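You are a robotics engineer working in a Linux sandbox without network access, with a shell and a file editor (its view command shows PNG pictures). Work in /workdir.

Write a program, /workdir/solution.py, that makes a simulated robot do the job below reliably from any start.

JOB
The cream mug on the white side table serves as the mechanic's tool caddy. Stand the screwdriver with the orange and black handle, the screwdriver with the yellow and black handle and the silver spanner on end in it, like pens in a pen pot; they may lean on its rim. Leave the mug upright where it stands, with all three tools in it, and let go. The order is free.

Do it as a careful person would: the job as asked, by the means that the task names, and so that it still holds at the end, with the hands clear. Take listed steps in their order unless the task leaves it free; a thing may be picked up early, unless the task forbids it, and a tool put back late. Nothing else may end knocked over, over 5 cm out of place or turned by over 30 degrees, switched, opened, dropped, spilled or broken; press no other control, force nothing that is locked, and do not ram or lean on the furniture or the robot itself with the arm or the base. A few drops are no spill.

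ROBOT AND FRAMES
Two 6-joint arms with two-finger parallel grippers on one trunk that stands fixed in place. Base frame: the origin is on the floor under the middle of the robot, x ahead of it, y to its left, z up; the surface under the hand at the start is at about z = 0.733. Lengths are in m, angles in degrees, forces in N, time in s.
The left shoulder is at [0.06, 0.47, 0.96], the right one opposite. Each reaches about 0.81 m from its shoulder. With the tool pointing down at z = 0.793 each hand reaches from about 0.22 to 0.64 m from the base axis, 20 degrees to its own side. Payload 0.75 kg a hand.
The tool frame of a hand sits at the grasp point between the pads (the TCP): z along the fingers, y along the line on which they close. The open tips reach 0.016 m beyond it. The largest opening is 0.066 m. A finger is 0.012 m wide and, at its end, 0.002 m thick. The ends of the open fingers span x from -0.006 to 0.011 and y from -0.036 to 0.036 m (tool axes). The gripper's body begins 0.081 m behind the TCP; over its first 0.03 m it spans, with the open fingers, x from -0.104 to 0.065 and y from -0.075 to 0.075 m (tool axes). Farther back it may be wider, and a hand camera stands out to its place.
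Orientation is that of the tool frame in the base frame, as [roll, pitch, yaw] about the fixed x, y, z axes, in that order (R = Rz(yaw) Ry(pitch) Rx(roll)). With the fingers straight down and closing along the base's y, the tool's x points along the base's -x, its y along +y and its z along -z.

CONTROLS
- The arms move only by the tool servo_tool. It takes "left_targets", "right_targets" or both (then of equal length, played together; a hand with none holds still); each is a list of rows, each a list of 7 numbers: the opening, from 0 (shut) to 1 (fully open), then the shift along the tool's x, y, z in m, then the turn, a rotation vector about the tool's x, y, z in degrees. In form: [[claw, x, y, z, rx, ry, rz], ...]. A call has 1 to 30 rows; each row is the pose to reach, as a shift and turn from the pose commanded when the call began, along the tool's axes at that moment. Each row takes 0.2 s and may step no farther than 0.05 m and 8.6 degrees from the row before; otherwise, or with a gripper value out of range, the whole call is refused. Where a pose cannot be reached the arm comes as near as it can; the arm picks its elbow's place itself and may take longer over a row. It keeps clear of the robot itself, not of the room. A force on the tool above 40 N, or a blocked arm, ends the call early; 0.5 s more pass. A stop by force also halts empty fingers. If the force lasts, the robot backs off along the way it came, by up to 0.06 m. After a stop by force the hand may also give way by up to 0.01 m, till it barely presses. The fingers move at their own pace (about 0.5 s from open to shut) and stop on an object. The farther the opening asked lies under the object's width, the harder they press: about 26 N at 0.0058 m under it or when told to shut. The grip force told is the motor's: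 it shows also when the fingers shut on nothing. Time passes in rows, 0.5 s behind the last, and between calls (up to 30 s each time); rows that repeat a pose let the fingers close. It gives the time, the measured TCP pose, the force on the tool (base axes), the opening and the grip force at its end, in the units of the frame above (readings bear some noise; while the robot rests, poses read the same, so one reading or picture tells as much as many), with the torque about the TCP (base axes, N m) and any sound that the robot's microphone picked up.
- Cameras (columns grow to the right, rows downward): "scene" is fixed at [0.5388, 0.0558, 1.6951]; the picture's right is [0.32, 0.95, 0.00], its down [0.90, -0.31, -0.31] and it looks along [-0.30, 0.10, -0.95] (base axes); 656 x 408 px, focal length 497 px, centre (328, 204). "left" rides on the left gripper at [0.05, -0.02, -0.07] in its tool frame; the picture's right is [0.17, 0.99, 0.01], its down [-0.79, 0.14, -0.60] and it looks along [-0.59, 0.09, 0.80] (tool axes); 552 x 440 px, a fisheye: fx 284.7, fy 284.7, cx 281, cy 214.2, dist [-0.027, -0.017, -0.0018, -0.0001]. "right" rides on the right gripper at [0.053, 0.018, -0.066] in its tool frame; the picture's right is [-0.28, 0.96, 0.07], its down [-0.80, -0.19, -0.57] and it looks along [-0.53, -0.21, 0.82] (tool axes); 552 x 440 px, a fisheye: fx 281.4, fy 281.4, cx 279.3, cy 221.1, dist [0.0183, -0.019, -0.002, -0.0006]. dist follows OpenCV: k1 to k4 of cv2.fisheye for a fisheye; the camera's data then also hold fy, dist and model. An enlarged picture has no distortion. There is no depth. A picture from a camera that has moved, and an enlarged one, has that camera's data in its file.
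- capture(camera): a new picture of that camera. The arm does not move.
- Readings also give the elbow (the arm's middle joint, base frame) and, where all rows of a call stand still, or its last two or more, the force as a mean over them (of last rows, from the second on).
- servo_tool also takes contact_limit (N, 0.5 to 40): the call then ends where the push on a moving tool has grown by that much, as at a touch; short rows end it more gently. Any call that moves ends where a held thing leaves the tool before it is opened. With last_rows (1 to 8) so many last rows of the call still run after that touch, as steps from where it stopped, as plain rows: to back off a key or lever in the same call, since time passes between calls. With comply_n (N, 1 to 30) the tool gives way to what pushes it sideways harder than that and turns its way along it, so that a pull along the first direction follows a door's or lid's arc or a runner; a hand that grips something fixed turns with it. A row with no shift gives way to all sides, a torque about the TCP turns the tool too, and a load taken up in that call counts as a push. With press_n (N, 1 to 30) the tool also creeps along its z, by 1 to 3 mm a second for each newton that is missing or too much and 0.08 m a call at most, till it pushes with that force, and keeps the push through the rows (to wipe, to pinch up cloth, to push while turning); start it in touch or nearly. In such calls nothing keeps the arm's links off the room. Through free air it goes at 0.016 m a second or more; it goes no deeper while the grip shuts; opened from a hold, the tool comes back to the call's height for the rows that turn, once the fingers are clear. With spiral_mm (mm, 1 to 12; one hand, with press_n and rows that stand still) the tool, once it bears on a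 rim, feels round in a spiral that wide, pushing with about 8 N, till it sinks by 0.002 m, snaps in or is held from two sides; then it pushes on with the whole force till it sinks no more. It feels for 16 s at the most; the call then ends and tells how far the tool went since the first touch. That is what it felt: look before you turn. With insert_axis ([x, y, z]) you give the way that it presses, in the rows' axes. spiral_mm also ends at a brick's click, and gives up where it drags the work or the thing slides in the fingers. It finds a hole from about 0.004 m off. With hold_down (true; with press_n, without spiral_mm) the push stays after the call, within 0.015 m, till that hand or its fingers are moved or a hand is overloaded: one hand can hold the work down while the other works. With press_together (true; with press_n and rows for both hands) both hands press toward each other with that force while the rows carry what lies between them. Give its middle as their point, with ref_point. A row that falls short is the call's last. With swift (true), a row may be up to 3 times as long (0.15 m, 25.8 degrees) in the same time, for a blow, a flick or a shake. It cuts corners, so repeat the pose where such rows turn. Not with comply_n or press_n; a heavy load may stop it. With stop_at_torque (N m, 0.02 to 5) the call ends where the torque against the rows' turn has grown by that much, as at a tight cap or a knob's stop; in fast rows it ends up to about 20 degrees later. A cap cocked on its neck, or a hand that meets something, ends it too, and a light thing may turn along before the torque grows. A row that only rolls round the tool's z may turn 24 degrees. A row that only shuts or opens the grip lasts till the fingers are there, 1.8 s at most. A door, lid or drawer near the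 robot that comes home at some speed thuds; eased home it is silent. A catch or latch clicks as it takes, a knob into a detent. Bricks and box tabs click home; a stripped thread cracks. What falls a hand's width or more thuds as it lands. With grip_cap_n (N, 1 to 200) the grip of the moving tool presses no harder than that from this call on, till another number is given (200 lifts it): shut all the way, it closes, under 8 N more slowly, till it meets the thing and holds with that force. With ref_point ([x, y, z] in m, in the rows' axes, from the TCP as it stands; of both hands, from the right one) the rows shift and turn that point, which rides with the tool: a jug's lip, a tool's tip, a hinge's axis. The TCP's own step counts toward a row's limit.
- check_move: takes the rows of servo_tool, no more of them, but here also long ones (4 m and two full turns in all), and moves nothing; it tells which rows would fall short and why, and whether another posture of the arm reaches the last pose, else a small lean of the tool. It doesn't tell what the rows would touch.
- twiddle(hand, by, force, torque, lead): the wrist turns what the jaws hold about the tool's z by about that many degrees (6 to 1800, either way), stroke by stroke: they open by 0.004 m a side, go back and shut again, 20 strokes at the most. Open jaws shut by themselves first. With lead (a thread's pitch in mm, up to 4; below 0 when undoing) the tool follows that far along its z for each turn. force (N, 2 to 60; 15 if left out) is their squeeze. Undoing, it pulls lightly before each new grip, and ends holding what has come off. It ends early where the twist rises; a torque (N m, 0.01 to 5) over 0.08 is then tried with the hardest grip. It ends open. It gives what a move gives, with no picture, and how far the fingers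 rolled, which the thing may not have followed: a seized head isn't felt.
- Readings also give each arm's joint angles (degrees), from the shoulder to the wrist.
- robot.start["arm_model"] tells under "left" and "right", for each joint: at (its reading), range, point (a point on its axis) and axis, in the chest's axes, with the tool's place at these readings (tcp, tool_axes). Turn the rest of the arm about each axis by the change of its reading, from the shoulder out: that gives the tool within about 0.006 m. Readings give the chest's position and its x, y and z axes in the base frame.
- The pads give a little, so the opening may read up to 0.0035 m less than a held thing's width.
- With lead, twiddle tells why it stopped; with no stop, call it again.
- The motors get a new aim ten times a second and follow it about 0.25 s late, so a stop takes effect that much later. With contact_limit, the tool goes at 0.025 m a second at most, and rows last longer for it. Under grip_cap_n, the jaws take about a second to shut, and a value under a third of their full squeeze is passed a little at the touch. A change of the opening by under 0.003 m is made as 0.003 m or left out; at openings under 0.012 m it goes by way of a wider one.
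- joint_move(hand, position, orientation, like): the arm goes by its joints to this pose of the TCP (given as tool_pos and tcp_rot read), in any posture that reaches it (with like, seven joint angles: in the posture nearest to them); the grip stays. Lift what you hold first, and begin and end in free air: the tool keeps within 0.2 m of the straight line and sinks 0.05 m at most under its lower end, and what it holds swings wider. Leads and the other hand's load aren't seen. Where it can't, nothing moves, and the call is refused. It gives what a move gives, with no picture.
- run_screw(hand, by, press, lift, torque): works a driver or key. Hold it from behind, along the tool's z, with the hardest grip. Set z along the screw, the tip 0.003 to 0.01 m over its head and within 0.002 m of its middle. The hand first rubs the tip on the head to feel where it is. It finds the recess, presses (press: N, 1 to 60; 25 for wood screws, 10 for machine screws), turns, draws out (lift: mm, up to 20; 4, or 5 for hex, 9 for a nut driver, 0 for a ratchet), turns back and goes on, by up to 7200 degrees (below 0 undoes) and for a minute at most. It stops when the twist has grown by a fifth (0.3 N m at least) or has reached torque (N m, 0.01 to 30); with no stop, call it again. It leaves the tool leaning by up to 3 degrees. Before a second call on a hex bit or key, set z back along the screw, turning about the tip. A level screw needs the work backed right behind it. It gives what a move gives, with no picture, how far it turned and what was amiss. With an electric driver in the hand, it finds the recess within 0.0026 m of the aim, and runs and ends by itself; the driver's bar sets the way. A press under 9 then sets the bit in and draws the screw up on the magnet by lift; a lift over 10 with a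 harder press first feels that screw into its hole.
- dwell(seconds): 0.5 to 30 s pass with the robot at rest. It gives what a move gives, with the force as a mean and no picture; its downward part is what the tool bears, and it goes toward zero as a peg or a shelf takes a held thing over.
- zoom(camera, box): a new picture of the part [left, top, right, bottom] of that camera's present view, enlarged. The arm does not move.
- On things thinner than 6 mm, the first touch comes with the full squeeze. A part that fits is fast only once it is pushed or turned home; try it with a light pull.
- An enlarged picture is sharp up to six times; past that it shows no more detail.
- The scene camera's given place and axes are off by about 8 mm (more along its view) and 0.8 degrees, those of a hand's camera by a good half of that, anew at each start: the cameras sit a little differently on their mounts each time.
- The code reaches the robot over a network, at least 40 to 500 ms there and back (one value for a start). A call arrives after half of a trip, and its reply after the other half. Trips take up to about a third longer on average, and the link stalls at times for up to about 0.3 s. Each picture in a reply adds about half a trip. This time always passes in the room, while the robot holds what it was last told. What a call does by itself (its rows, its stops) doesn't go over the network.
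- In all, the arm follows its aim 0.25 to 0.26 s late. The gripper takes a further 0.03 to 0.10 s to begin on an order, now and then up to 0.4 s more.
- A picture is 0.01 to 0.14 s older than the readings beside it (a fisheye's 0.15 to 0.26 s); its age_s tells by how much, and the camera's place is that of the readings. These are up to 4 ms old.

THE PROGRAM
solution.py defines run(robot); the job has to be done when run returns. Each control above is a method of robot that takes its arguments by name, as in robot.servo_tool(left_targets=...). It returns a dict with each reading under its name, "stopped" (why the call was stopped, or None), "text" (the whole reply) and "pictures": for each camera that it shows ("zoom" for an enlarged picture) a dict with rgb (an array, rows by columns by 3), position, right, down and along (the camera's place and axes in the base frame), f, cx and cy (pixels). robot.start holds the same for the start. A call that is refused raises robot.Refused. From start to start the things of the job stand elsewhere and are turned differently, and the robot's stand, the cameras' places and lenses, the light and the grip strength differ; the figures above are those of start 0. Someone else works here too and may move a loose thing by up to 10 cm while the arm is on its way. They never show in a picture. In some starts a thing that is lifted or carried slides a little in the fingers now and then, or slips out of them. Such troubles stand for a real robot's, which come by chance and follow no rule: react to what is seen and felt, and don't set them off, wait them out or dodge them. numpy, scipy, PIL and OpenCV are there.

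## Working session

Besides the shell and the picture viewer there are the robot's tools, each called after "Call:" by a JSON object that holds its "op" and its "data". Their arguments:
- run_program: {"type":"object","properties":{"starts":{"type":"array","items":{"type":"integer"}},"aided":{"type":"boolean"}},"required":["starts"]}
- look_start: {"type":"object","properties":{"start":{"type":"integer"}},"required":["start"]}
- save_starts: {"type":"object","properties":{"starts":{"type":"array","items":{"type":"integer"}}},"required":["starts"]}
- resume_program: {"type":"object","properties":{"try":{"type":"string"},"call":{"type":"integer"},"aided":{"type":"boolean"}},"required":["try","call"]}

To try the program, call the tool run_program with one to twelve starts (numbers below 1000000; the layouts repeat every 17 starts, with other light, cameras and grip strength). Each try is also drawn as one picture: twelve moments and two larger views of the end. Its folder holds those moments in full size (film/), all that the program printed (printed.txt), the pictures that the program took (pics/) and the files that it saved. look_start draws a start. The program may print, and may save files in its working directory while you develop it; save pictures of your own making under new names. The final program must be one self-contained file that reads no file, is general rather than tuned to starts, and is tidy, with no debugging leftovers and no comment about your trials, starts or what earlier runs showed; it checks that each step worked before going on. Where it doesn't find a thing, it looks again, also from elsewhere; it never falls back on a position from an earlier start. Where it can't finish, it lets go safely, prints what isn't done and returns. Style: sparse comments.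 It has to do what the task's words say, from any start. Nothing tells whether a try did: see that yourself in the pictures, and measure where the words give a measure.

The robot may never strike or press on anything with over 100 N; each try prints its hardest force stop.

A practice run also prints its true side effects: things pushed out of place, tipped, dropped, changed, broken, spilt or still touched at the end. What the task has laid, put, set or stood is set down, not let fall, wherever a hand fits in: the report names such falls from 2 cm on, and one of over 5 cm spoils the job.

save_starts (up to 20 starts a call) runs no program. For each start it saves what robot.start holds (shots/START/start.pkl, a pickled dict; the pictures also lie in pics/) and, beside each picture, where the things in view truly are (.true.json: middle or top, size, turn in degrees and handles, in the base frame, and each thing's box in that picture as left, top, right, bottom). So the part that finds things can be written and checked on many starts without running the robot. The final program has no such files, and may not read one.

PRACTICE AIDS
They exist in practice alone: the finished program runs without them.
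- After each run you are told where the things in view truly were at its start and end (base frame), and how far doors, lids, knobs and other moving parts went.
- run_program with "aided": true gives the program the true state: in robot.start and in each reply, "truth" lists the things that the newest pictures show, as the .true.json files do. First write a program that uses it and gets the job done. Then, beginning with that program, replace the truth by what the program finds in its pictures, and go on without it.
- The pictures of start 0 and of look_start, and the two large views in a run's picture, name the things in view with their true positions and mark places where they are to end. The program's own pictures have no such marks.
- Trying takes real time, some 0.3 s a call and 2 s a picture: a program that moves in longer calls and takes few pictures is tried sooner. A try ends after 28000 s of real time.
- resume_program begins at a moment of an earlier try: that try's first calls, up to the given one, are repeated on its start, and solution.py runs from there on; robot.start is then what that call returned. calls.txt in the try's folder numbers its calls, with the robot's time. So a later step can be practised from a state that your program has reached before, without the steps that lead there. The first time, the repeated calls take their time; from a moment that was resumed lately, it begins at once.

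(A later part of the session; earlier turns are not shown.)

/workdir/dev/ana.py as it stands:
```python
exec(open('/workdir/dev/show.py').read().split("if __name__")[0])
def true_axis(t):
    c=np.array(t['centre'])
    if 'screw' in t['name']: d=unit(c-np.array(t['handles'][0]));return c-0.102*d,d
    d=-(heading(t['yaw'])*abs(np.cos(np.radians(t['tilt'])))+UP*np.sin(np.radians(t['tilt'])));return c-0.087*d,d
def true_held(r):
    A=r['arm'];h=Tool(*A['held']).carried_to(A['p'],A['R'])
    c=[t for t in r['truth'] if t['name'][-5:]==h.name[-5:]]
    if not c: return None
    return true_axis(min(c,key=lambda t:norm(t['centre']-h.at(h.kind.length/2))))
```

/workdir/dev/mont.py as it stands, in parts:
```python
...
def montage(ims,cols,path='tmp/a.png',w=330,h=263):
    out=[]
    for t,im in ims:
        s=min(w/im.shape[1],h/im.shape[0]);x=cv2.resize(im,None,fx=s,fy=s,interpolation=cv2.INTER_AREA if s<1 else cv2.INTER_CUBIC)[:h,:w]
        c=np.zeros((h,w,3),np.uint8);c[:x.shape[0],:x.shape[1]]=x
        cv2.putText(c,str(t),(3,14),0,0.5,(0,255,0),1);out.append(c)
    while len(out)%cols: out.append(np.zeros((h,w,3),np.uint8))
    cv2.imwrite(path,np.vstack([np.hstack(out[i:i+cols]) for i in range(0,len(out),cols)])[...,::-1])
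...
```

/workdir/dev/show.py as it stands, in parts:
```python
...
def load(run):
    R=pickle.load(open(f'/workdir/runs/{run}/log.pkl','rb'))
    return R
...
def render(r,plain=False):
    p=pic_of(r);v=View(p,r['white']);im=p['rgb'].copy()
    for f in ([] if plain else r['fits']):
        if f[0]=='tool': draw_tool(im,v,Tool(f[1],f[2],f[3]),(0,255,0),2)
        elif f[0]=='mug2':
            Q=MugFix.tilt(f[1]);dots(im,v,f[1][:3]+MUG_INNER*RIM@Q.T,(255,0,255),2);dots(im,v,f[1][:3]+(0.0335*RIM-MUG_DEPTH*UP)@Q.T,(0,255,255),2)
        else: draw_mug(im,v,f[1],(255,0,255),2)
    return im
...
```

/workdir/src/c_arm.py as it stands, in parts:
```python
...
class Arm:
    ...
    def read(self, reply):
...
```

```bash
cd /workdir && ls runs/008_start14 && cut -c1-200 runs/008_start14/log.txt | head -150
```

```text
calls.txt
film
film.png
log.pkl
log.txt
pics
printed.txt
solution.py
   0.0 SURVEY
   7.7   pic 0 survey capture scene
   7.7       TRUE mug [338. 249. 747.]
   7.7     mug 0.85 [331.2 257.8 733.2]
   7.7   pic 1 survey/close_up zoom scene
   7.7     handle 136
   7.7     lying spanne 0.67 [511.3 204.4 730.8] -29
   7.7     standing spanne 0.15 lean 30 to -156
   7.7     lying yellow 0.79 [345.  -46.7 733.7] -88
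   7.7     standing yellow 0.46 lean 20 to -142
   7.7     lying orange 0.82 [534.8   6.5 733.2] 41
   7.7     standing orange 0.46 lean 20 to -142
   7.7 PICK left spanner s0.055 A pitch 11 roll 0 sw 0
  14.5   travel left [-31  26 100   0  43  -2] err [ 2.4  4.9 -2. ] w 0.066
  14.5   pic 2 pick capture left
  14.5     fit spanne 0.63 moved [10.3 -2.6  2.6] hand [-19.2  -8.6  93.8] tip [-136.7   -9.   112.8]
  16.9   line left [488.8 214.  813.2] err [ 2.1 -0.   1.8] q [-31  33  91   1  45  -3] F [-15.7, 10.6, 1.5] w 0.066
  18.4   line left [488.8 214.  780.5] err [-0.3 -1.3  0.8] q [-31  37  92   1  40  -4] F [4.8, -1.8, 5.6] w 0.066
  18.4   pic 3 pick capture left
  18.4     fit spanne 0.57 moved [-1.6  0.8  3.9] hand [ 6.7  1.9 37.2] tip [-110.2    2.5   59.1]
  20.9   line left [487.8 215.4 772.6] err [ 1.3 -0.1 -0.2] q [-31  38  92   0  39  -3] F [4.5, -3.3, 4.9] w 0.036
  21.9   line left [487.8 215.4 767.8] err [ 0.1 -0.2 -1.2] q [-31  38  92   1  38  -4] F [1.7, -1.1, 5.9] w 0.036
  25.2   press moved [-0.6 -0.1 -8.5] F [-1.7, 0.3, 9.2] z 758.1
  27.9   grip (0.0,) 0.0139 z 757.7
  27.9   correct [ 3.3 -2.9  7.7]
  29.8   line left [486.5 212.9 797.7] err [ 0.9  0.1 -1.4] q [-31  35  92   1  42  -4] F [-2.9, 2.1, -9.9] w 0.0139
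  29.8   pic 4 pick capture left
  29.8     fit spanne 0.68 moved [ 0.8  0.3 -1.5] hand [-0.3  0.3 16. ] tip [-117.6    2.2   36.1]
  29.8 INSERT left
  29.8   way cost 0.0 az -130 lean -130 entry tip [  1.3   1.5 108. ] seated tip [13.5 16.1  0. ]
  34.8   travel left [-19   9  95 -51  99 -66] err [-2.7 -0.7  0.3] w 0.0139
  34.8   pic 5 insert capture left
  34.8       TRUE mug [338. 249. 747.] | spa tip [ 13 -10 197] lean 25 to -132
  34.8     fit spanne 0.62 moved [-0.8  0.1  2.4] hand [ 0.1  0.4 13.5] tip [-116.5    3.9   37.2]
  34.8     rim 0.60 change [ 6.9 -5.5  8.4] rim [341.5 249.4 844.1] tilt [-0.  2.]
  37.0   line left [ 321.4  222.3 1061.2] err [-2.4 -1.1 -2.5] q [-18   8  98 -51  99 -65] F [16.2, -7.1, -0.6] w 0.0139
  39.9   line left [321.4 222.3 981.2] err [2.9 2.8 0.5] q [-18  13 105 -50  91 -54] F [3.6, -0.9, 5.1] w 0.0139
  39.9   pic 6 insert capture left
  39.9       TRUE mug [338. 249. 747.] | spa tip [  8   4 114] lean 24 to -129
  39.9     fit spanne 0.65 moved [-0.7 -0.8  1.3] hand [ 0.4 -0.4 12.2] tip [-116.1    3.    35.8]
  39.9     rim 0.47 change [-1.3  2.3  0.9] rim [340.2 251.7 845.1] tilt [-0.5  1.6]
  42.1   line left [319.4 225.2 975. ] err [ 0.1 -0.3  1.3] q [-18  14 107 -51  90 -53] F [3.7, -1.4, 5.9] w 0.0139
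  44.2   line left [325.5 232.5 921. ] err [-2.3  1.3 -0.8] q [-16  20 110 -50  85 -45] F [4.1, -1.6, 5.4] w 0.0139
  44.2   pic 7 insert capture left
  44.2       TRUE mug [338. 249. 747.] | spa tip [ 5 10 50] lean 23 to -129
  44.2     fit spanne 0.68 moved [ 1.   0.1 -0.6] hand [-0.5 -0.2 12.9] tip [-116.9    3.    37. ]
  44.2     rim 0.31 change [-0.7 -0.2 -0.9] rim [339.5 251.4 844.1] tilt [-0.4  1.5]
  46.6   line left [325.9 233.5 915.4] err [ 2.1  0.4 -0.3] q [-16  21 110 -50  84 -44] F [-12.9, 3.7, 2.7] w 0.0139
  49.1   line left [329.3 237.5 885.4] err [-1.7 -0.7 -1.1] q [-16  25 110 -50  82 -41] F [3.1, -1.4, 4.1] w 0.0139
  51.6   press moved [ 0.8  0.5 -7.2] F [3.6, -0.9, 5.2] z 877.1
  51.6   pic 8 insert capture left
  51.6       TRUE mug [338. 249. 747.] | spa tip [10 14  8] lean 23 to -129
  55.9   grip (0.043899999999999995,) 0.0439 z 876.8
  58.4   line left [361.  275.1 910. ] err [ 0.4  1.4 -1. ] q [ -9  25 103 -45  90 -42] F [-2.9, -0.7, -9.6] w 0.0439
  58.4 SURVEY
  61.7   pic 9 survey capture scene
  61.7       TRUE mug [338. 249. 747.] | spa tip [20 23  3] lean 36 to -131
  61.7     mug 0.79 [332.7 253.7 739.3]
  61.7   pic 10 survey/close_up zoom scene
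  61.7     handle 136
  61.7     lying spanne 0.27 [328.8 -57.2 756.3] -81
  61.7     standing spanne 0.64 lean 35 to -130
  61.7     lying yellow 0.80 [348.1 -49.4 734.8] -88
  61.7     standing yellow 0.58 lean 21 to -139
  61.7     lying orange 0.81 [537.3   3.7 734.9] 41
  61.7     standing orange 0.58 lean 21 to -139
  61.7 PICK left yellow screwdriver s0.047 A pitch 11 roll 0 sw 0
  70.0   travel left [-57  42  69  -4  62  33] err [ 1.2 -0.2 -1.8] w 0.066
  70.0   pic 11 pick capture left
  70.0     fit yellow 0.83 moved [ 0.3  2.8 -1.9] hand [14.7  1.3 80.4] tip [-138.9    2.7  112.9]
  72.2   line left [349.1   2.  820.8] err [-0.7 -1.6  1.2] q [-57  44  69  -4  61  32] F [-9.9, 15.5, 1.9] w 0.066
  73.5   line left [349.1   3.3 799.6] err [ 2.5  1.2 -2. ] q [-56  46  70  -5  58  33] F [2.7, -5.3, 5.1] w 0.066
  73.5   pic 12 pick capture left
  73.5     fit yellow 0.85 moved [0.3 0.4 0.4] hand [ 6.5 -2.  42.5] tip [-147.3   -1.8   73.8]
  75.9   line left [349.5   3.8 786. ] err [-0.3  1.   0.7] q [-57  46  71  -5  56  33] F [4.3, -4.9, 5.7] w 0.0547
  77.4   line left [349.4   4.8 767.4] err [-1.   0.4 -0.6] q [-57  48  72  -5  54  33] F [4.0, -4.1, 5.6] w 0.0547
  80.7   press moved [ -0.3   0.2 -10.2] F [1.8, 0.6, 7.4] z 756.6
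  83.2   grip (0.0,) 0.0313 z 756.6
  83.2   correct [ 1.6 -0.2 -1.2]
  85.0   line left [345.8   4.9 796.6] err [ 1.4  2.3 -0.5] q [-57  45  72  -4  56  32] F [0.4, -1.9, -9.3] w 0.0313
  85.0   pic 13 pick capture left
  85.0     fit yellow 0.66 moved [-0.2  0.2  1.4] hand [0.3 0.2 0.5] tip [-152.    12.9   36.6]
  85.0 INSERT left
  85.0   way cost 0.4 az -76 lean -40 entry tip [  4.3   8.2 108. ] seated tip [-10.3  20.4   0. ]
  92.9   travel left [ -10   -4  108  -64   63 -101] err [-3.7 -0.6 -2.8] w 0.0299
  92.9   pic 14 insert capture left
  92.9       TRUE mug [338. 249. 747.] | cro tip [ 38  35 192] lean 22 to -41 | spa tip [20 23  3] lean 36 to -131
  92.9     fit yellow 0.71 moved [ 1.1 -0.2  5.3] hand [-1.7 -0.2 -3.1] tip [-153.2    1.9   38.2]
  92.9     rim 0.31 change [10.9  0.4  0.3] rim [344.8 253.6 834.8] tilt [-1.5  2.3]
  95.5   line left [ 392.3  232.1 1083.7] err [ 0.6 -1.1 -0.6] q [ -13   -8  116  -67   60 -101] F [15.0, -2.1, 2.2] w 0.0299
  98.1   line left [ 392.3  232.1 1003.7] err [ 0.5 -0.7  4.3] q [-13  -2 125 -76  55 -83] F [1.9, 1.1, 6.9] w 0.0292
  98.1   pic 15 insert capture left
  98.1       TRUE mug [338. 249. 747.] | cro tip [  6  18 109] lean 21 to -37 | spa tip [20 23  3] lean 36 to -131
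  98.1     fit yellow 0.73 moved [ 0.5 -0.2  1. ] hand [-2.4 -0.4 -3.9] tip [-153.2    2.1   39.5]
  98.1     rim 0.41 change [-0.9 -1.6  6.3] rim [343.9 252.  841.2] tilt [-1.   2.1]
 100.5   line left [ 390.5  232.3 1004.7] err [-0.9 -0.8 -3.3] q [-13  -2 125 -75  55 -84] F [15.4, -1.2, -3.1] w 0.0292
 102.9   line left [383.2 238.5 950.7] err [0.8 0.9 4.3] q [-12   3 131 -84  53 -69] F [2.0, -0.2, 6.0] w 0.0292
 102.9   pic 16 insert capture left
 102.9       TRUE mug [338. 249. 747.] | cro tip [-3 27 56] lean 21 to -39 | spa tip [20 23  3] lean 36 to -131
 102.9     fit yellow 0.75 moved [-0.5  0.1 -0.4] hand [-1.8 -0.3 -3.7] tip [-152.7    2.2   39.5]
 102.9     rim 0.36 change [-0.3  0.7  0.7] rim [343.6 252.7 841.9] tilt [-1.2  2.1]
 105.3   line left [382.1 240.1 945. ] err [-0.5 -1.   2.8] q [-12   4 132 -85  54 -67] F [2.8, -2.3, 5.3] w 0.0292
 107.4   line left [378.1 243.5 915. ] err [ 1.3  1.1 -1.3] q [-11   9 134 -89  54 -59] F [2.3, -1.5, 4.7] w 0.0292
 109.9   press moved [ 0.4  0.8 -9. ] F [3.6, -1.7, 5.9] z 904.7
 109.9   pic 17 insert capture left
 109.9       TRUE mug [338. 249. 747.] | cro tip [-10  30   6] lean 21 to -35 | spa tip [20 23  3] lean 36 to -131
 113.8   grip (0.0592,) 0.0588 z 904.7
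 116.1   line left [368.2 296.8 933.3] err [-2.1  0.3 -1.8] q [  0   3 137 -80  61 -62] F [13.5, -2.0, -7.0] w 0.0588
 116.1 SURVEY
 120.4   pic 18 survey capture scene
 120.4       TRUE mug [338. 249. 747.] | cro tip [-24  28   0] lean 32 to -46 | spa tip [20 23  3] lean 36 to -131
 120.4     mug 0.65 [333.9 252.4 742.1]
 120.4   pic 19 survey/close_up zoom scene
 120.4     handle 136
 120.4     lying spanne 0.35 [534.5  23.7 746.8] 35
 120.4     standing spanne 0.55 lean 35 to -130
 120.4     lying yellow 0.56 [539.9   3.7 733.4] 41
 120.4     standing yellow 0.84 lean 29 to -54
 120.4     lying orange 0.81 [539.4   3.4 733.9] 41
 120.4     standing orange 0.58 lean 28 to -54
 120.4 PICK right orange screwdriver s0.047 A pitch 23 roll 0 sw 0
 131.7   travel right [45 45 65 -2 50  5] err [ 7.2 -4.8  1.9] w 0.066
 131.7   pic 20 pick capture right
 131.7     fit orange 0.86 moved [-4.7 -3.6 -0.7] hand [20.6  5.8 82.4] tip [-123.9    3.3  143.8]
 133.8   line right [499.2 -36.9 824. ] err [-2.5 -1.1 -1.8] q [45 49 60 -2 51  6] F [-14.6, -15.8, 1.6] w 0.066
 135.1   line right [498.2 -37.8 800.6] err [-0.6 -1.1 -2. ] q [45 51 62 -2 48  6] F [3.6, 2.1, 4.9] w 0.066
 135.1   pic 21 pick capture right
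 135.1     fit orange 0.86 moved [-0.1  1.7  0.2] hand [15.3  2.3 41.1] tip [-129.4    2.7  101.9]
 137.0   line right [496.4 -37.  786.7] err [-0.9  0.3 -0.1] q [45 52 62 -2 46  7] F [1.2, 0.1, 4.3] w 0.0551
 138.5   line right [495.6 -37.7 768.1] err [-0.2 -1.2 -2.4] q [45 54 62 -3 44  7] F [-2.6, -3.6, 4.4] w 0.0551
 141.8   press moved [ 0.4  0.7 -8.6] F [-4.6, -4.9, 7.1] z 757.1
 144.1   grip (0.0,) 0.0313 z 756.9
 144.1   correct [-1.2 -2.3 -0.4]
 146.0   line right [498.8 -40.8 796.9] err [-1.8  3.7  2.8] q [45 51 62 -2 48  6] F [-0.1, -0.1, -9.1] w 0.0313
 146.0   pic 22 pick capture right
 146.0     fit orange 0.70 moved [-0.6  0.2  1.8] hand [ 0.8  0.2 -0. ] tip [-142.2    8.1   64.3]
 146.0 LAY right
 148.9   travel right [ 64  38  84 -10  40  26] err [ 2.1 -0.6 -4.7] w 0.0313
 150.8   line right [317.8  12.8 771.9] err [ 0.1 -0.9  2.3] q [ 64  42  86 -12  34  28] F [0.7, 0.8, 5.6] w 0.0313
 154.0   press moved [ -0.4   1.1 -17.4] F [-1.7, -4.5, 7.9] z 756.8
 157.1   grip (0.055,) 0.0547 z 757.2
 160.0   line right [319.7  14.7 816.8] err [0.9 0.8 3. ] q [ 64  37  84 -10  41  26] F [-0.6, -0.3, -8.4] w 0.0551
 160.0 SURVEY
 165.5   pic 23 survey capture scene
 165.5       TRUE mug [338. 249. 747.] | cro tip [-24  28   0] lean 32 to -46 | spa tip [20 23  3] lean 36 to -131
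 165.5     mug 0.65 [332.8 250.2 741.8]
 165.5   pic 24 survey/close_up zoom scene
 165.5     handle 136
 165.5     lying spanne 0.29 [ 192.9 -168.4  744.4] -91
 165.5     standing spanne 0.49 lean 35 to -130
```

```bash
cd /workdir && cut -c1-200 runs/008_start14/log.txt | grep -n "SURVEY\|INSERT\|SETBACK" | head -30; awk 'f&&n<70{print;n++} /INSERT/{c++} c>=4&&/SURVEY/{f=1}' runs/008_start14/log.txt | cut -c1-200
```

```text
1:   0.0 SURVEY
29:  29.8 INSERT left
55:  58.4 SURVEY
83:  85.0 INSERT left
109: 116.1 SURVEY
143: 160.0 SURVEY
170: 189.9 SETBACK stopped in row 5 (left hand): the held thing left the tool; the commanded pose is now the measured one pick
173: 194.2 SURVEY
201: 223.1 INSERT left
227: 252.4 SURVEY
265: 288.6 SETBACK no further tool is in sight and within reach 
266: 288.6 SURVEY
309: 329.7 SETBACK no further tool is in sight and within reach 
310: 329.7 SURVEY
347: 369.8 SETBACK no further tool is in sight and within reach 
348: 369.8 SURVEY
391: 410.7 SETBACK no further tool is in sight and within reach 
392: 410.7 SURVEY
429: 451.3 SETBACK no further tool is in sight and within reach 
430: 451.3 SURVEY
467: 491.4 SETBACK no further tool is in sight and within reach 
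468: 491.4 SURVEY
511: 532.5 SETBACK no further tool is in sight and within reach 
512: 532.5 SURVEY
549: 573.2 SETBACK no further tool is in sight and within reach 
550: 573.2 SURVEY
593: 615.2 SETBACK no further tool is in sight and within reach 
594: 615.2 SURVEY
631: 656.2 SETBACK no further tool is in sight and within reach 
```

View /workdir/runs/008_start14/film.png

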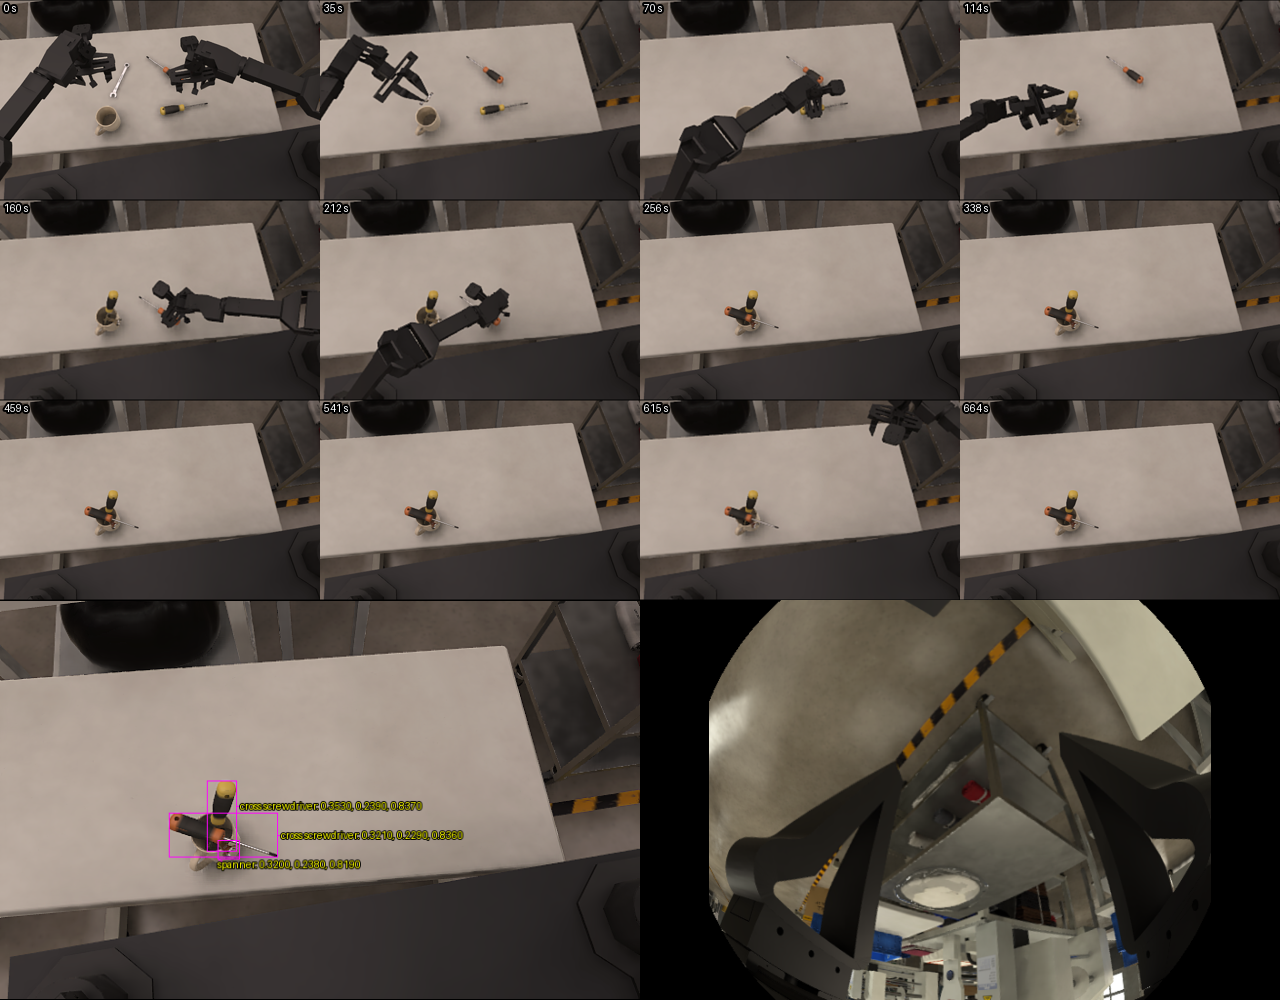

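```bash
cd /workdir && sed -n 160,240p runs/008_start14/log.txt | cut -c1-220
```

```text
 177.3   line left [322.5  18.  799. ] err [0.2 0.1 0.3] q [ -63   47   68    8   68 -112] F [1.5, -2.5, 4.6] w 0.066
 177.3   pic 26 pick capture left
 177.3     fit orange 0.85 moved [ 0.1 -0.4  0.4] hand [ 8.7 -0.3 44.5] tip [-145.2   -0.2   75.8]
 179.7   line left [322.3  17.2 785.3] err [-2.1 -0.8  0.1] q [ -63   48   68    8   66 -113] F [2.5, -4.1, 3.8] w 0.0547
 181.1   line left [321.6  16.4 766.7] err [ 0.9  2.2 -1.8] q [ -63   50   69    9   64 -113] F [-0.4, 2.2, 4.7] w 0.0547
 184.5   press moved [-0.1  0.1 -8.4] F [-3.3, 6.6, 8.9] z 756.5
 187.1   grip (0.0,) 0.0316 z 756.3
 187.1   correct [1.8 1.  0.3]
 189.9   STOP servo_tool stopped in row 5 (left hand): the held thing left the tool; the commanded pose is now the measured one
 189.9   line left [321.   19.5 796.3] err [ 0.6 -3.5  7. ] q [ -63   46   68    8   69 -112] F [-1.9, 4.1, -1.1] w 0.0
 189.9 SETBACK stopped in row 5 (left hand): the held thing left the tool; the commanded pose is now the measured one pick
 192.5   grip (0.03,) 0.0299 z 803.4
 194.2   line left [323.9  18.9 825.6] err [-1.7  1.7 -3.9] q [ -62   44   68    7   71 -111] F [-1.3, 3.5, -8.1] w 0.0299
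 194.2 SURVEY
 199.7   pic 27 survey capture scene
 199.7       TRUE mug [338. 249. 747.] | cro tip [-24  28   0] lean 32 to -46 | spa tip [20 23  3] lean 36 to -131
 199.7     mug 0.65 [334.7 251.2 742.1]
 199.7   pic 28 survey/close_up zoom scene
 199.7     handle 136
 199.7     lying spanne 0.28 [ 194.7 -164.   746.5] -91
 199.7     standing spanne 0.50 lean 35 to -130
 199.7     lying yellow 0.57 [356.4  53.4 738.6] 45
 199.7     standing yellow 0.85 lean 29 to -53
 199.7     lying orange 0.83 [356.2  53.3 738.9] 45
 199.7     standing orange 0.58 lean 29 to -53
 199.7 PICK left orange screwdriver s0.047 A pitch 11 roll 0 sw 0
 208.1   travel left [ -63   43   67    8   72 -110] err [-1.8  4.5 -3.3] w 0.066
 208.1   pic 29 pick capture left
 208.1     fit orange 0.83 moved [ 2.9 -1.3 -1.3] hand [13.7 -5.6 78.6] tip [-139.9   -3.6  111.4]
 210.2   line left [322.4  18.  818. ] err [-1.  -0.5 -1.9] q [ -63   45   68    7   69 -111] F [-9.5, 19.3, 2.9] w 0.066
 211.6   line left [321.6  17.2 798.8] err [ 2.4  2.4 -2.2] q [ -63   47   68    8   68 -112] F [4.0, -5.3, 5.2] w 0.066
 211.6   pic 30 pick capture left
 211.6     fit orange 0.85 moved [ 0.3 -0.5  0.3] hand [11.3 -0.6 41.8] tip [-142.6   -1.3   73. ]
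 213.5   line left [321.6  16.5 785. ] err [-2.2  0.3 -2.7] q [ -63   48   68    8   66 -112] F [1.2, -2.9, 5.0] w 0.0547
 215.0   line left [320.9  15.7 766.4] err [-1.4  1.9 -1.7] q [ -63   50   69    7   64 -112] F [-5.6, 9.9, 4.8] w 0.0547
 218.3   press moved [ 0.1 -0.3 -8.4] F [-5.6, 9.9, 9.1] z 756.3
 221.1   grip (0.0,) 0.0313 z 756.1
 221.1   correct [ 1.7  0.4 -0.4]
 223.1   line left [318.9  17.3 796.1] err [ 0.8 -4.4  2.4] q [ -63   47   67    7   68 -111] F [-2.1, 3.1, -9.2] w 0.032
 223.1   pic 31 pick capture left
 223.1     fit orange 0.46 moved [-0.  -1.1  1.1] hand [ 0.3 -1.1  1.3] tip [-140.4   -4.4   70.9]
 223.1 INSERT left
 223.1   way cost 0.9 az -114 lean 165 entry tip [  1.9  -0.5 108. ] seated tip [20.3 -5.4  0. ]
 229.2   travel left [ -4  -6 120 -68 101 -40] err [ 1.5  2.  -1.2] w 0.032
 229.2   pic 32 insert capture left
 229.2       TRUE mug [338. 249. 747.] | cro tip [-24  28   0] lean 32 to -46 | cro tip [ -8 -24 193] lean 25 to 138 | spa tip [20 23  3] lean 36 to -131
 229.2     fit orange 0.50 moved [ 0.5 -0.9  1.3] hand [-0.2 -0.9  1.1] tip [-140.5   -4.    71.7]
 229.2     rim 0.45 change [ 4.1 -0.7  9.4] rim [341.3 251.5 843.4] tilt [-0.5  1.4]
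 231.4   line left [ 290.   267.6 1090.2] err [-0.5  0.1  2.1] q [ -5  -4 118 -69 102 -41] F [-13.7, 0.6, -4.0] w 0.032
 234.3   line left [ 290.   267.6 1010.2] err [-2.8  0.4 -1.6] q [ -5   4 126 -66  95 -26] F [3.9, 0.2, 5.5] w 0.032
 234.3   pic 33 insert capture left
 234.3       TRUE mug [338. 249. 747.] | cro tip [-24  28   0] lean 32 to -46 | cro tip [-10 -31 111] lean 24 to 133 | spa tip [20 23  3] lean 36 to -131
 234.3     fit orange 0.47 moved [ 1.5 -1.  -0.2] hand [-1.  -1.   2.8] tip [-141.9   -3.    72.1]
 234.3     rim 0.46 change [-1.   2.8  1.6] rim [340.3 254.3 845. ] tilt [-1.1  1. ]
 236.5   line left [ 290.1  270.2 1005.8] err [-0.7  0.5  0.8] q [ -4   5 127 -67  96 -24] F [3.1, -2.0, 4.2] w 0.032
 238.9   line left [299.3 267.7 951.8] err [ 0.5 -1.8 -0.9] q [ -5  15 126 -66  91 -15] F [-12.1, 0.5, 3.3] w 0.0316
 238.9   pic 34 insert capture left
 238.9       TRUE mug [338. 249. 747.] | cro tip [-24  28   0] lean 32 to -46 | cro tip [ -4 -45  58] lean 26 to 122 | spa tip [23 20  3] lean 36 to -139
 238.9     fit orange 0.40 moved [4.4 0.7 4. ] hand [-4.6  0.7 -0.8] tip [-156.7    3.3   38.1]
 238.9     rim 0.42 change [0.8 0.1 0.3] rim [341.2 254.4 845.3] tilt [-1.3  1.1]
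 241.0   line left [301.1 267.6 946.1] err [-0.3  0.   2.2] q [ -4  16 126 -66  91 -14] F [-9.3, -1.9, 3.6] w 0.0316
 243.1   line left [306.2 266.2 916.1] err [ 2.8 -1.8 -0.2] q [ -5  22 126 -67  88 -10] F [-6.7, 1.0, 7.0] w 0.0316
 245.6   press moved [-0.3 -0.4 -6.4] F [-9.8, 0.2, 5.9] z 909.5
 245.6   pic 35 insert capture left
 245.6       TRUE mug [338. 249. 747.] | cro tip [-23  30   0] lean 32 to -46 | cro tip [ -8 -71  27] lean 34 to 107 | spa tip [24 18  2] lean 36 to -146
 249.9   grip (0.0616,) 0.0615 z 909.1
 252.4   line left [332.2 317.5 922.8] err [4.4 0.9 0.7] q [  4  24 119 -60  95 -11] F [-13.0, -2.8, 3.5] w 0.0615
 252.4 SURVEY
 256.1   pic 36 survey capture scene
 256.1       TRUE mug [338. 249. 747.] | cro tip [-23  30   0] lean 32 to -46 | cro tip [ -62 -108   75] lean 77 to 63 | spa tip [24 18  2] lean 36 to -146
 256.1     mug 0.42 [336.  251.8 742.1]
 256.1   pic 37 survey/close_up zoom scene
 256.1     handle 136
 256.1     lying spanne 0.28 [ 196.5 -152.3  747.4] -92
 256.1     standing spanne 0.23 lean 30 to 104
 256.1     lying yellow 0.50 [370.8 269.4 746. ] 154
 256.1     standing yellow 0.81 lean 29 to -53
 256.1     lying orange 0.57 [351.3 257.9 751.3] -117
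 256.1     standing orange 0.58 lean 9 to 121
 261.2   travel left [-15 -14 113   0  81 -15] err [0.8 5.1 2.4] w 0.0656
 261.2   pic 38 survey capture left
```

```bash
cd /workdir && for r in runs/008_*; do echo $r $(grep TRUE $r/log.txt | tail -1 | cut -c10-220); tail -1 $r/printed.txt; done
```

```text
runs/008_start0 TRUE mug [405. 300. 740.] | cro tip [39 -8 1] lean 33 to 150 | cro tip [-24 -5 2] lean 28 to 29 | spa tip [10 28 3] lean 36 to -102
All three tools stand in the mug.
runs/008_start10 TRUE mug [312. 287. 734.] | cro tip [-38 -18 0] lean 36 to 25 | cro tip [16 36 1] lean 34 to -118 | spa tip [ -3 -29 2] lean 35 to 71
All three tools stand in the mug.
runs/008_start11 TRUE mug [423. 270. 737.] | cro tip [-33 25 1] lean 33 to -19 | cro tip [41 2 0] lean 34 to -173 | spa tip [ 9 27 2] lean 35 to -115
All three tools stand in the mug.
runs/008_start12 TRUE mug [492. 148. 742.] | cro tip [-19 -36 0] lean 34 to 53 | cro tip [-31 30 9] lean 39 to -54 | spa tip [-18 23 2] lean 35 to -38
All three tools stand in the mug.
runs/008_start13 TRUE mug [240. 229. 748.] | cro tip [26 33 0] lean 33 to -143 | cro tip [ 0 21 49] lean 21 to 9 | spa tip [-7 29 3] lean 36 to -76
All three tools stand in the mug.
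runs/008_start14 TRUE mug [338. 249. 747.] | cro tip [-23 30 0] lean 32 to -46 | cro tip [ -62 -108 75] lean 77 to 63 | spa tip [24 18 2] lean 36 to -146
Not done: not seen in the mug: orange screwdriver
runs/008_start15 TRUE mug [305. 235. 749.] | cro tip [32 23 1] lean 34 to -143 | cro tip [-21 2 0] lean 22 to 17 | spa tip [-22 19 3] lean 36 to -45
All three tools stand in the mug.
runs/008_start16 TRUE mug [468. 215. 747.] | cro tip [-37 -16 1] lean 34 to 37 | cro tip [31 26 1] lean 34 to -138 | spa tip [ 6 30 3] lean 36 to -104
All three tools stand in the mug.
runs/008_start2 TRUE mug [271. 273. 732.] | cro tip [-20 35 2] lean 34 to -66 | cro tip [-24 6 1] lean 25 to 22 | spa tip [29 7 4] lean 36 to -157
All three tools stand in the mug.
runs/008_start3 TRUE mug [368. 247. 746.] | cro tip [-29 30 1] lean 35 to -45 | cro tip [-29 -29 2] lean 34 to 51 | spa tip [18 24 3] lean 36 to -118
All three tools stand in the mug.
runs/008_start5 TRUE mug [373. 181. 733.] | cro tip [-31 -4 0] lean 29 to -17 | cro tip [15 38 1] lean 35 to -116 | spa tip [-17 -24 2] lean 35 to 46
All three tools stand in the mug.
runs/008_start6 TRUE mug [366. 15. 740.] | cro tip [ 16 -36 2] lean 34 to 121 | cro tip [21 -6 2] lean 25 to -150 | spa tip [-28 11 3] lean 36 to -11
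All three tools stand in the mug.
```

```bash
cd /workdir && tail -42 runs/008_start13/log.txt | cut -c1-200; python - <<'P'
exec(open('/workdir/dev/ana.py').read().split("if __name__")[0])
R=load('008_start14')
ims=[(str(i),render(R[i])) for i in (30,31,32,33,34,35)]
montage(ims,3,'/workdir/tmp/a.png',w=600,h=480)
P
```

```text
 173.2   grip (0.0,) 0.0307 z 756.0
 173.2   correct [ 1.5  0.3 -4.2]
 175.4   line left [380.1  52.9 796. ] err [-1.  -2.3  1. ] q [-56  45  71   8  63 -94] F [1.0, -3.2, -8.8] w 0.0314
 175.4   pic 27 pick capture left
 175.4     fit orange 0.67 moved [-5.9  0.2 -2.2] hand [6.4 0.2 2.4] tip [-143.4   -0.4   49.4]
 175.4 INSERT left
 175.4   way cost 1.0 az -95 lean -15 entry tip [ -1.9   0.5 108. ] seated tip [-20.3   5.4   0. ]
 179.8   travel left [ -9   8 104 -80  81 -90] err [-1.9  0.4 -3.1] w 0.0314
 179.8   pic 28 insert capture left
 179.8       TRUE mug [240. 229. 748.] | cro tip [26 33  0] lean 33 to -143 | spa tip [-7 29  3] lean 36 to -76
 179.8     fit orange 0.68 moved [-7.2  0.7 -1. ] hand [7.5 0.7 1. ] tip [-142.     0.8   49.1]
 179.8     rim 0.30 change [-18.9   0.5  -7.9] rim [228.1 228.7 826.4] tilt [ 6.  -6.8]
 183.1   line left [ 280.5  215.8 1073. ] err [ 1.3 -0.3 -1.7] q [-16 -17 132 -77  71 -84] F [14.3, -2.1, -0.7] w 0.0307
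 185.6   line left [280.5 215.8 993. ] err [-1.5 -1.4  3.5] q [-16  -8 141 -85  68 -64] F [2.1, 3.2, 6.5] w 0.0307
 185.6   pic 29 insert capture left
 185.6       TRUE mug [240. 229. 748.] | cro tip [26 33  0] lean 33 to -143 | cro tip [  6 -14 124] lean 21 to 9 | spa tip [-7 29  3] lean 36 to -76
 185.6     fit orange 0.70 moved [-6.1  0.4  0.7] hand [ 6.2  0.4 -0.5] tip [-143.1    2.2   48. ]
 185.6     rim 0.30 change [-4.4  2.6 -1.4] rim [223.6 231.3 825. ] tilt [ 4.2 -6.1]
 188.4   line left [275.  245.7 979.2] err [-1.9 -1.   0.8] q [ -9  -5 144 -82  74 -57] F [1.1, -2.6, 5.2] w 0.0307
 190.2   line left [265.9 248.1 925.2] err [2.2 0.6 1.1] q [ -8   5 148 -86  72 -43] F [3.8, 0.1, 7.0] w 0.0307
 190.2   pic 30 insert capture left
 190.2       TRUE mug [240. 229. 748.] | cro tip [26 33  0] lean 33 to -143 | cro tip [ 0 21 49] lean 21 to 9 | spa tip [-7 29  3] lean 36 to -76
 190.2     fit orange 0.79 moved [-0.9  0.   1.1] hand [ 6.7  0.4 -1.8] tip [-141.5    2.7   49.9]
 190.2     rim 0.30 change [-9.8 -1.9  5.3] rim [213.9 229.4 830.3] tilt [ 3.7 -5.6]
 192.3   line left [255.1 248.8 923.2] err [ 2.1 -0.7  1.1] q [ -8   5 151 -88  73 -40] F [8.5, 2.4, 3.2] w 0.0307
 194.1   line left [250.  250.1 893.2] err [ 1.6 -0.2  1.4] q [ -8  12 152 -90  72 -32] F [7.2, -2.2, 6.4] w 0.0307
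 196.4   press moved [-1.   0.3 -7.9] F [3.3, -0.8, 6.2] z 886.7
 196.4   pic 31 insert capture left
 199.6   grip (0.060399999999999995,) 0.0604 z 885.5
 201.7   line left [253.2 307.7 903.1] err [-1.2  0.5 -3.2] q [  8  11 151 -73  77 -35] F [-3.4, -3.0, -12.5] w 0.0604
 201.7 SURVEY
 205.8   pic 32 survey capture scene
 205.8     mug 0.56 [239.  228.9 738.8]
 205.8   pic 33 survey/close_up zoom scene
 205.8     handle 32
 205.8     lying spanne 0.26 [188.  343.5 746.6] -94
 205.8     standing spanne 0.43 lean 30 to -61
 205.8     lying yellow 0.33 [ 476.9 -414.4  744.5] -6
 205.8     standing yellow 0.83 lean 28 to -117
 205.8     lying orange 0.52 [270.5 357.7 727.3] 74
 205.8     standing orange 0.68 lean 32 to 57
 205.8 real 408Traceback (most recent call last):
  File "<stdin>", line 1, in <module>
  File "<string>", line 1
    exec(open('/workdir/dev/show.py').read().split("
                                                   ^
SyntaxError: unterminated string literal (detected at line 1)
```

View /workdir/tmp/a.png

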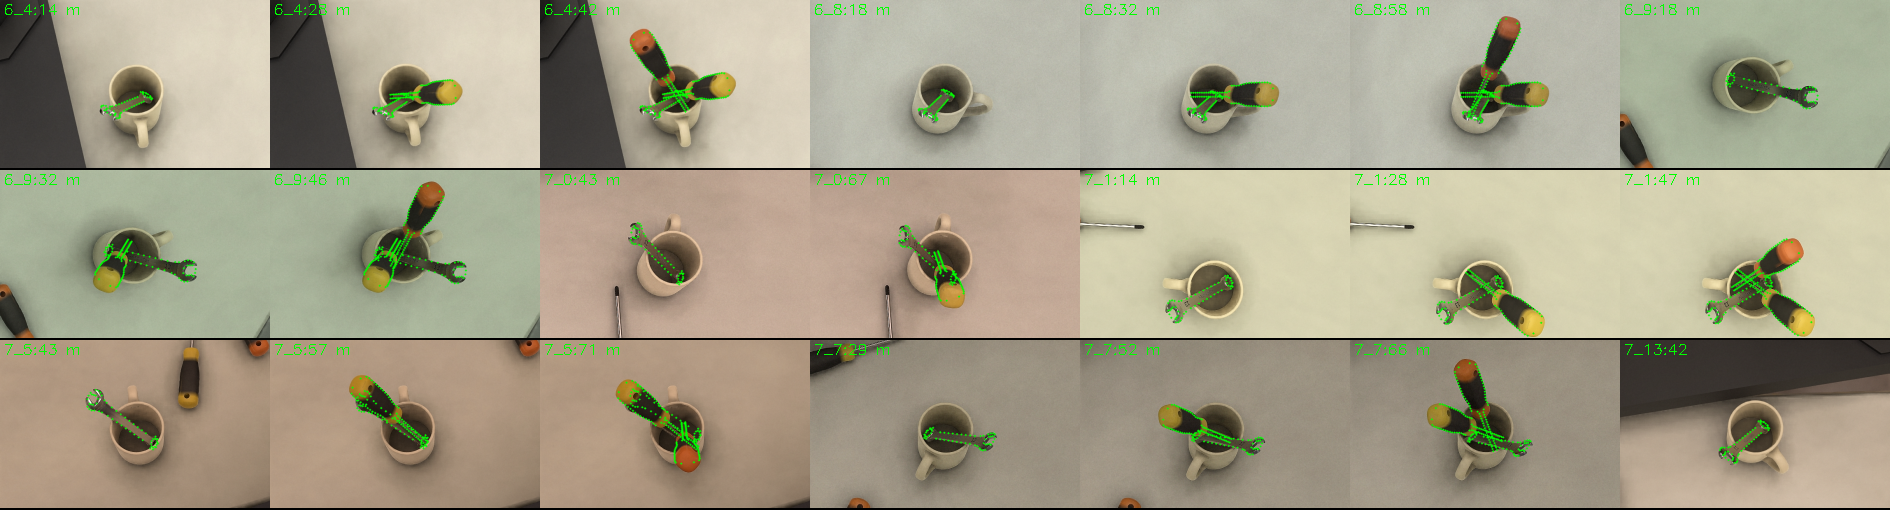

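```bash
cd /workdir && python dev/show.py 008_start14 30-35 3 all
```

```text
(no output)
```

View /workdir/tmp/a.png

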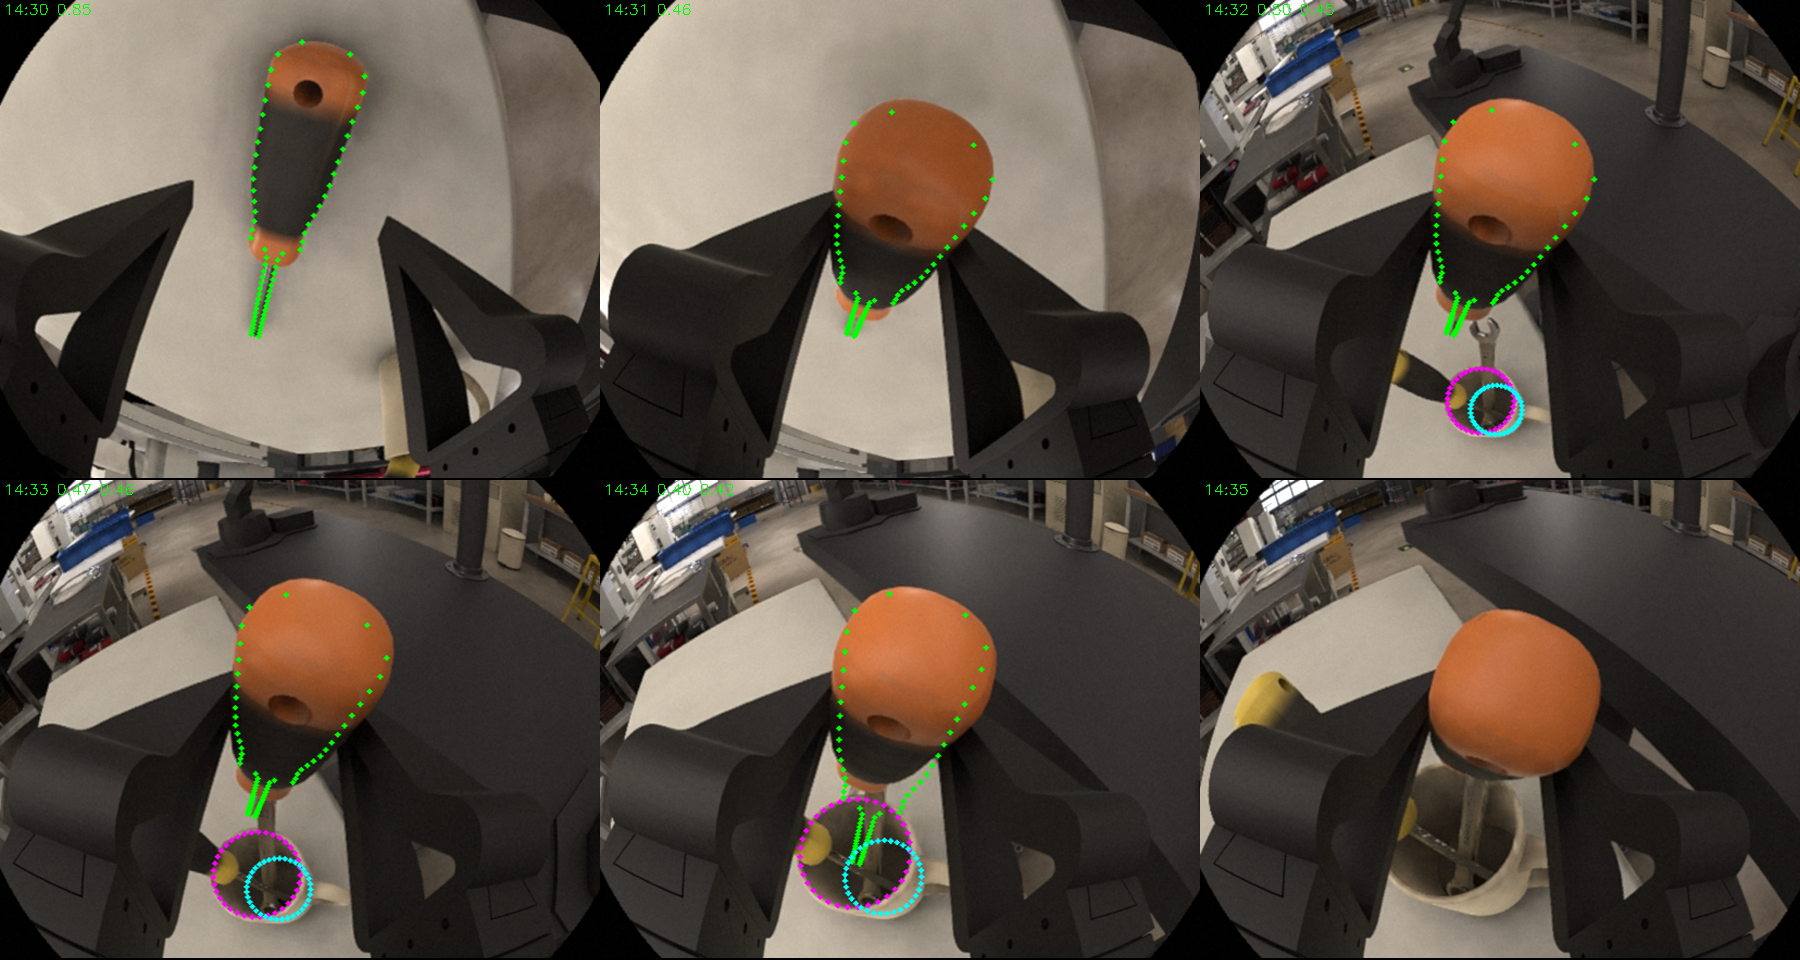

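```bash
cd /workdir && python dev/show.py 008_start13 27-31,33 3 all
```

```text
(no output)
```

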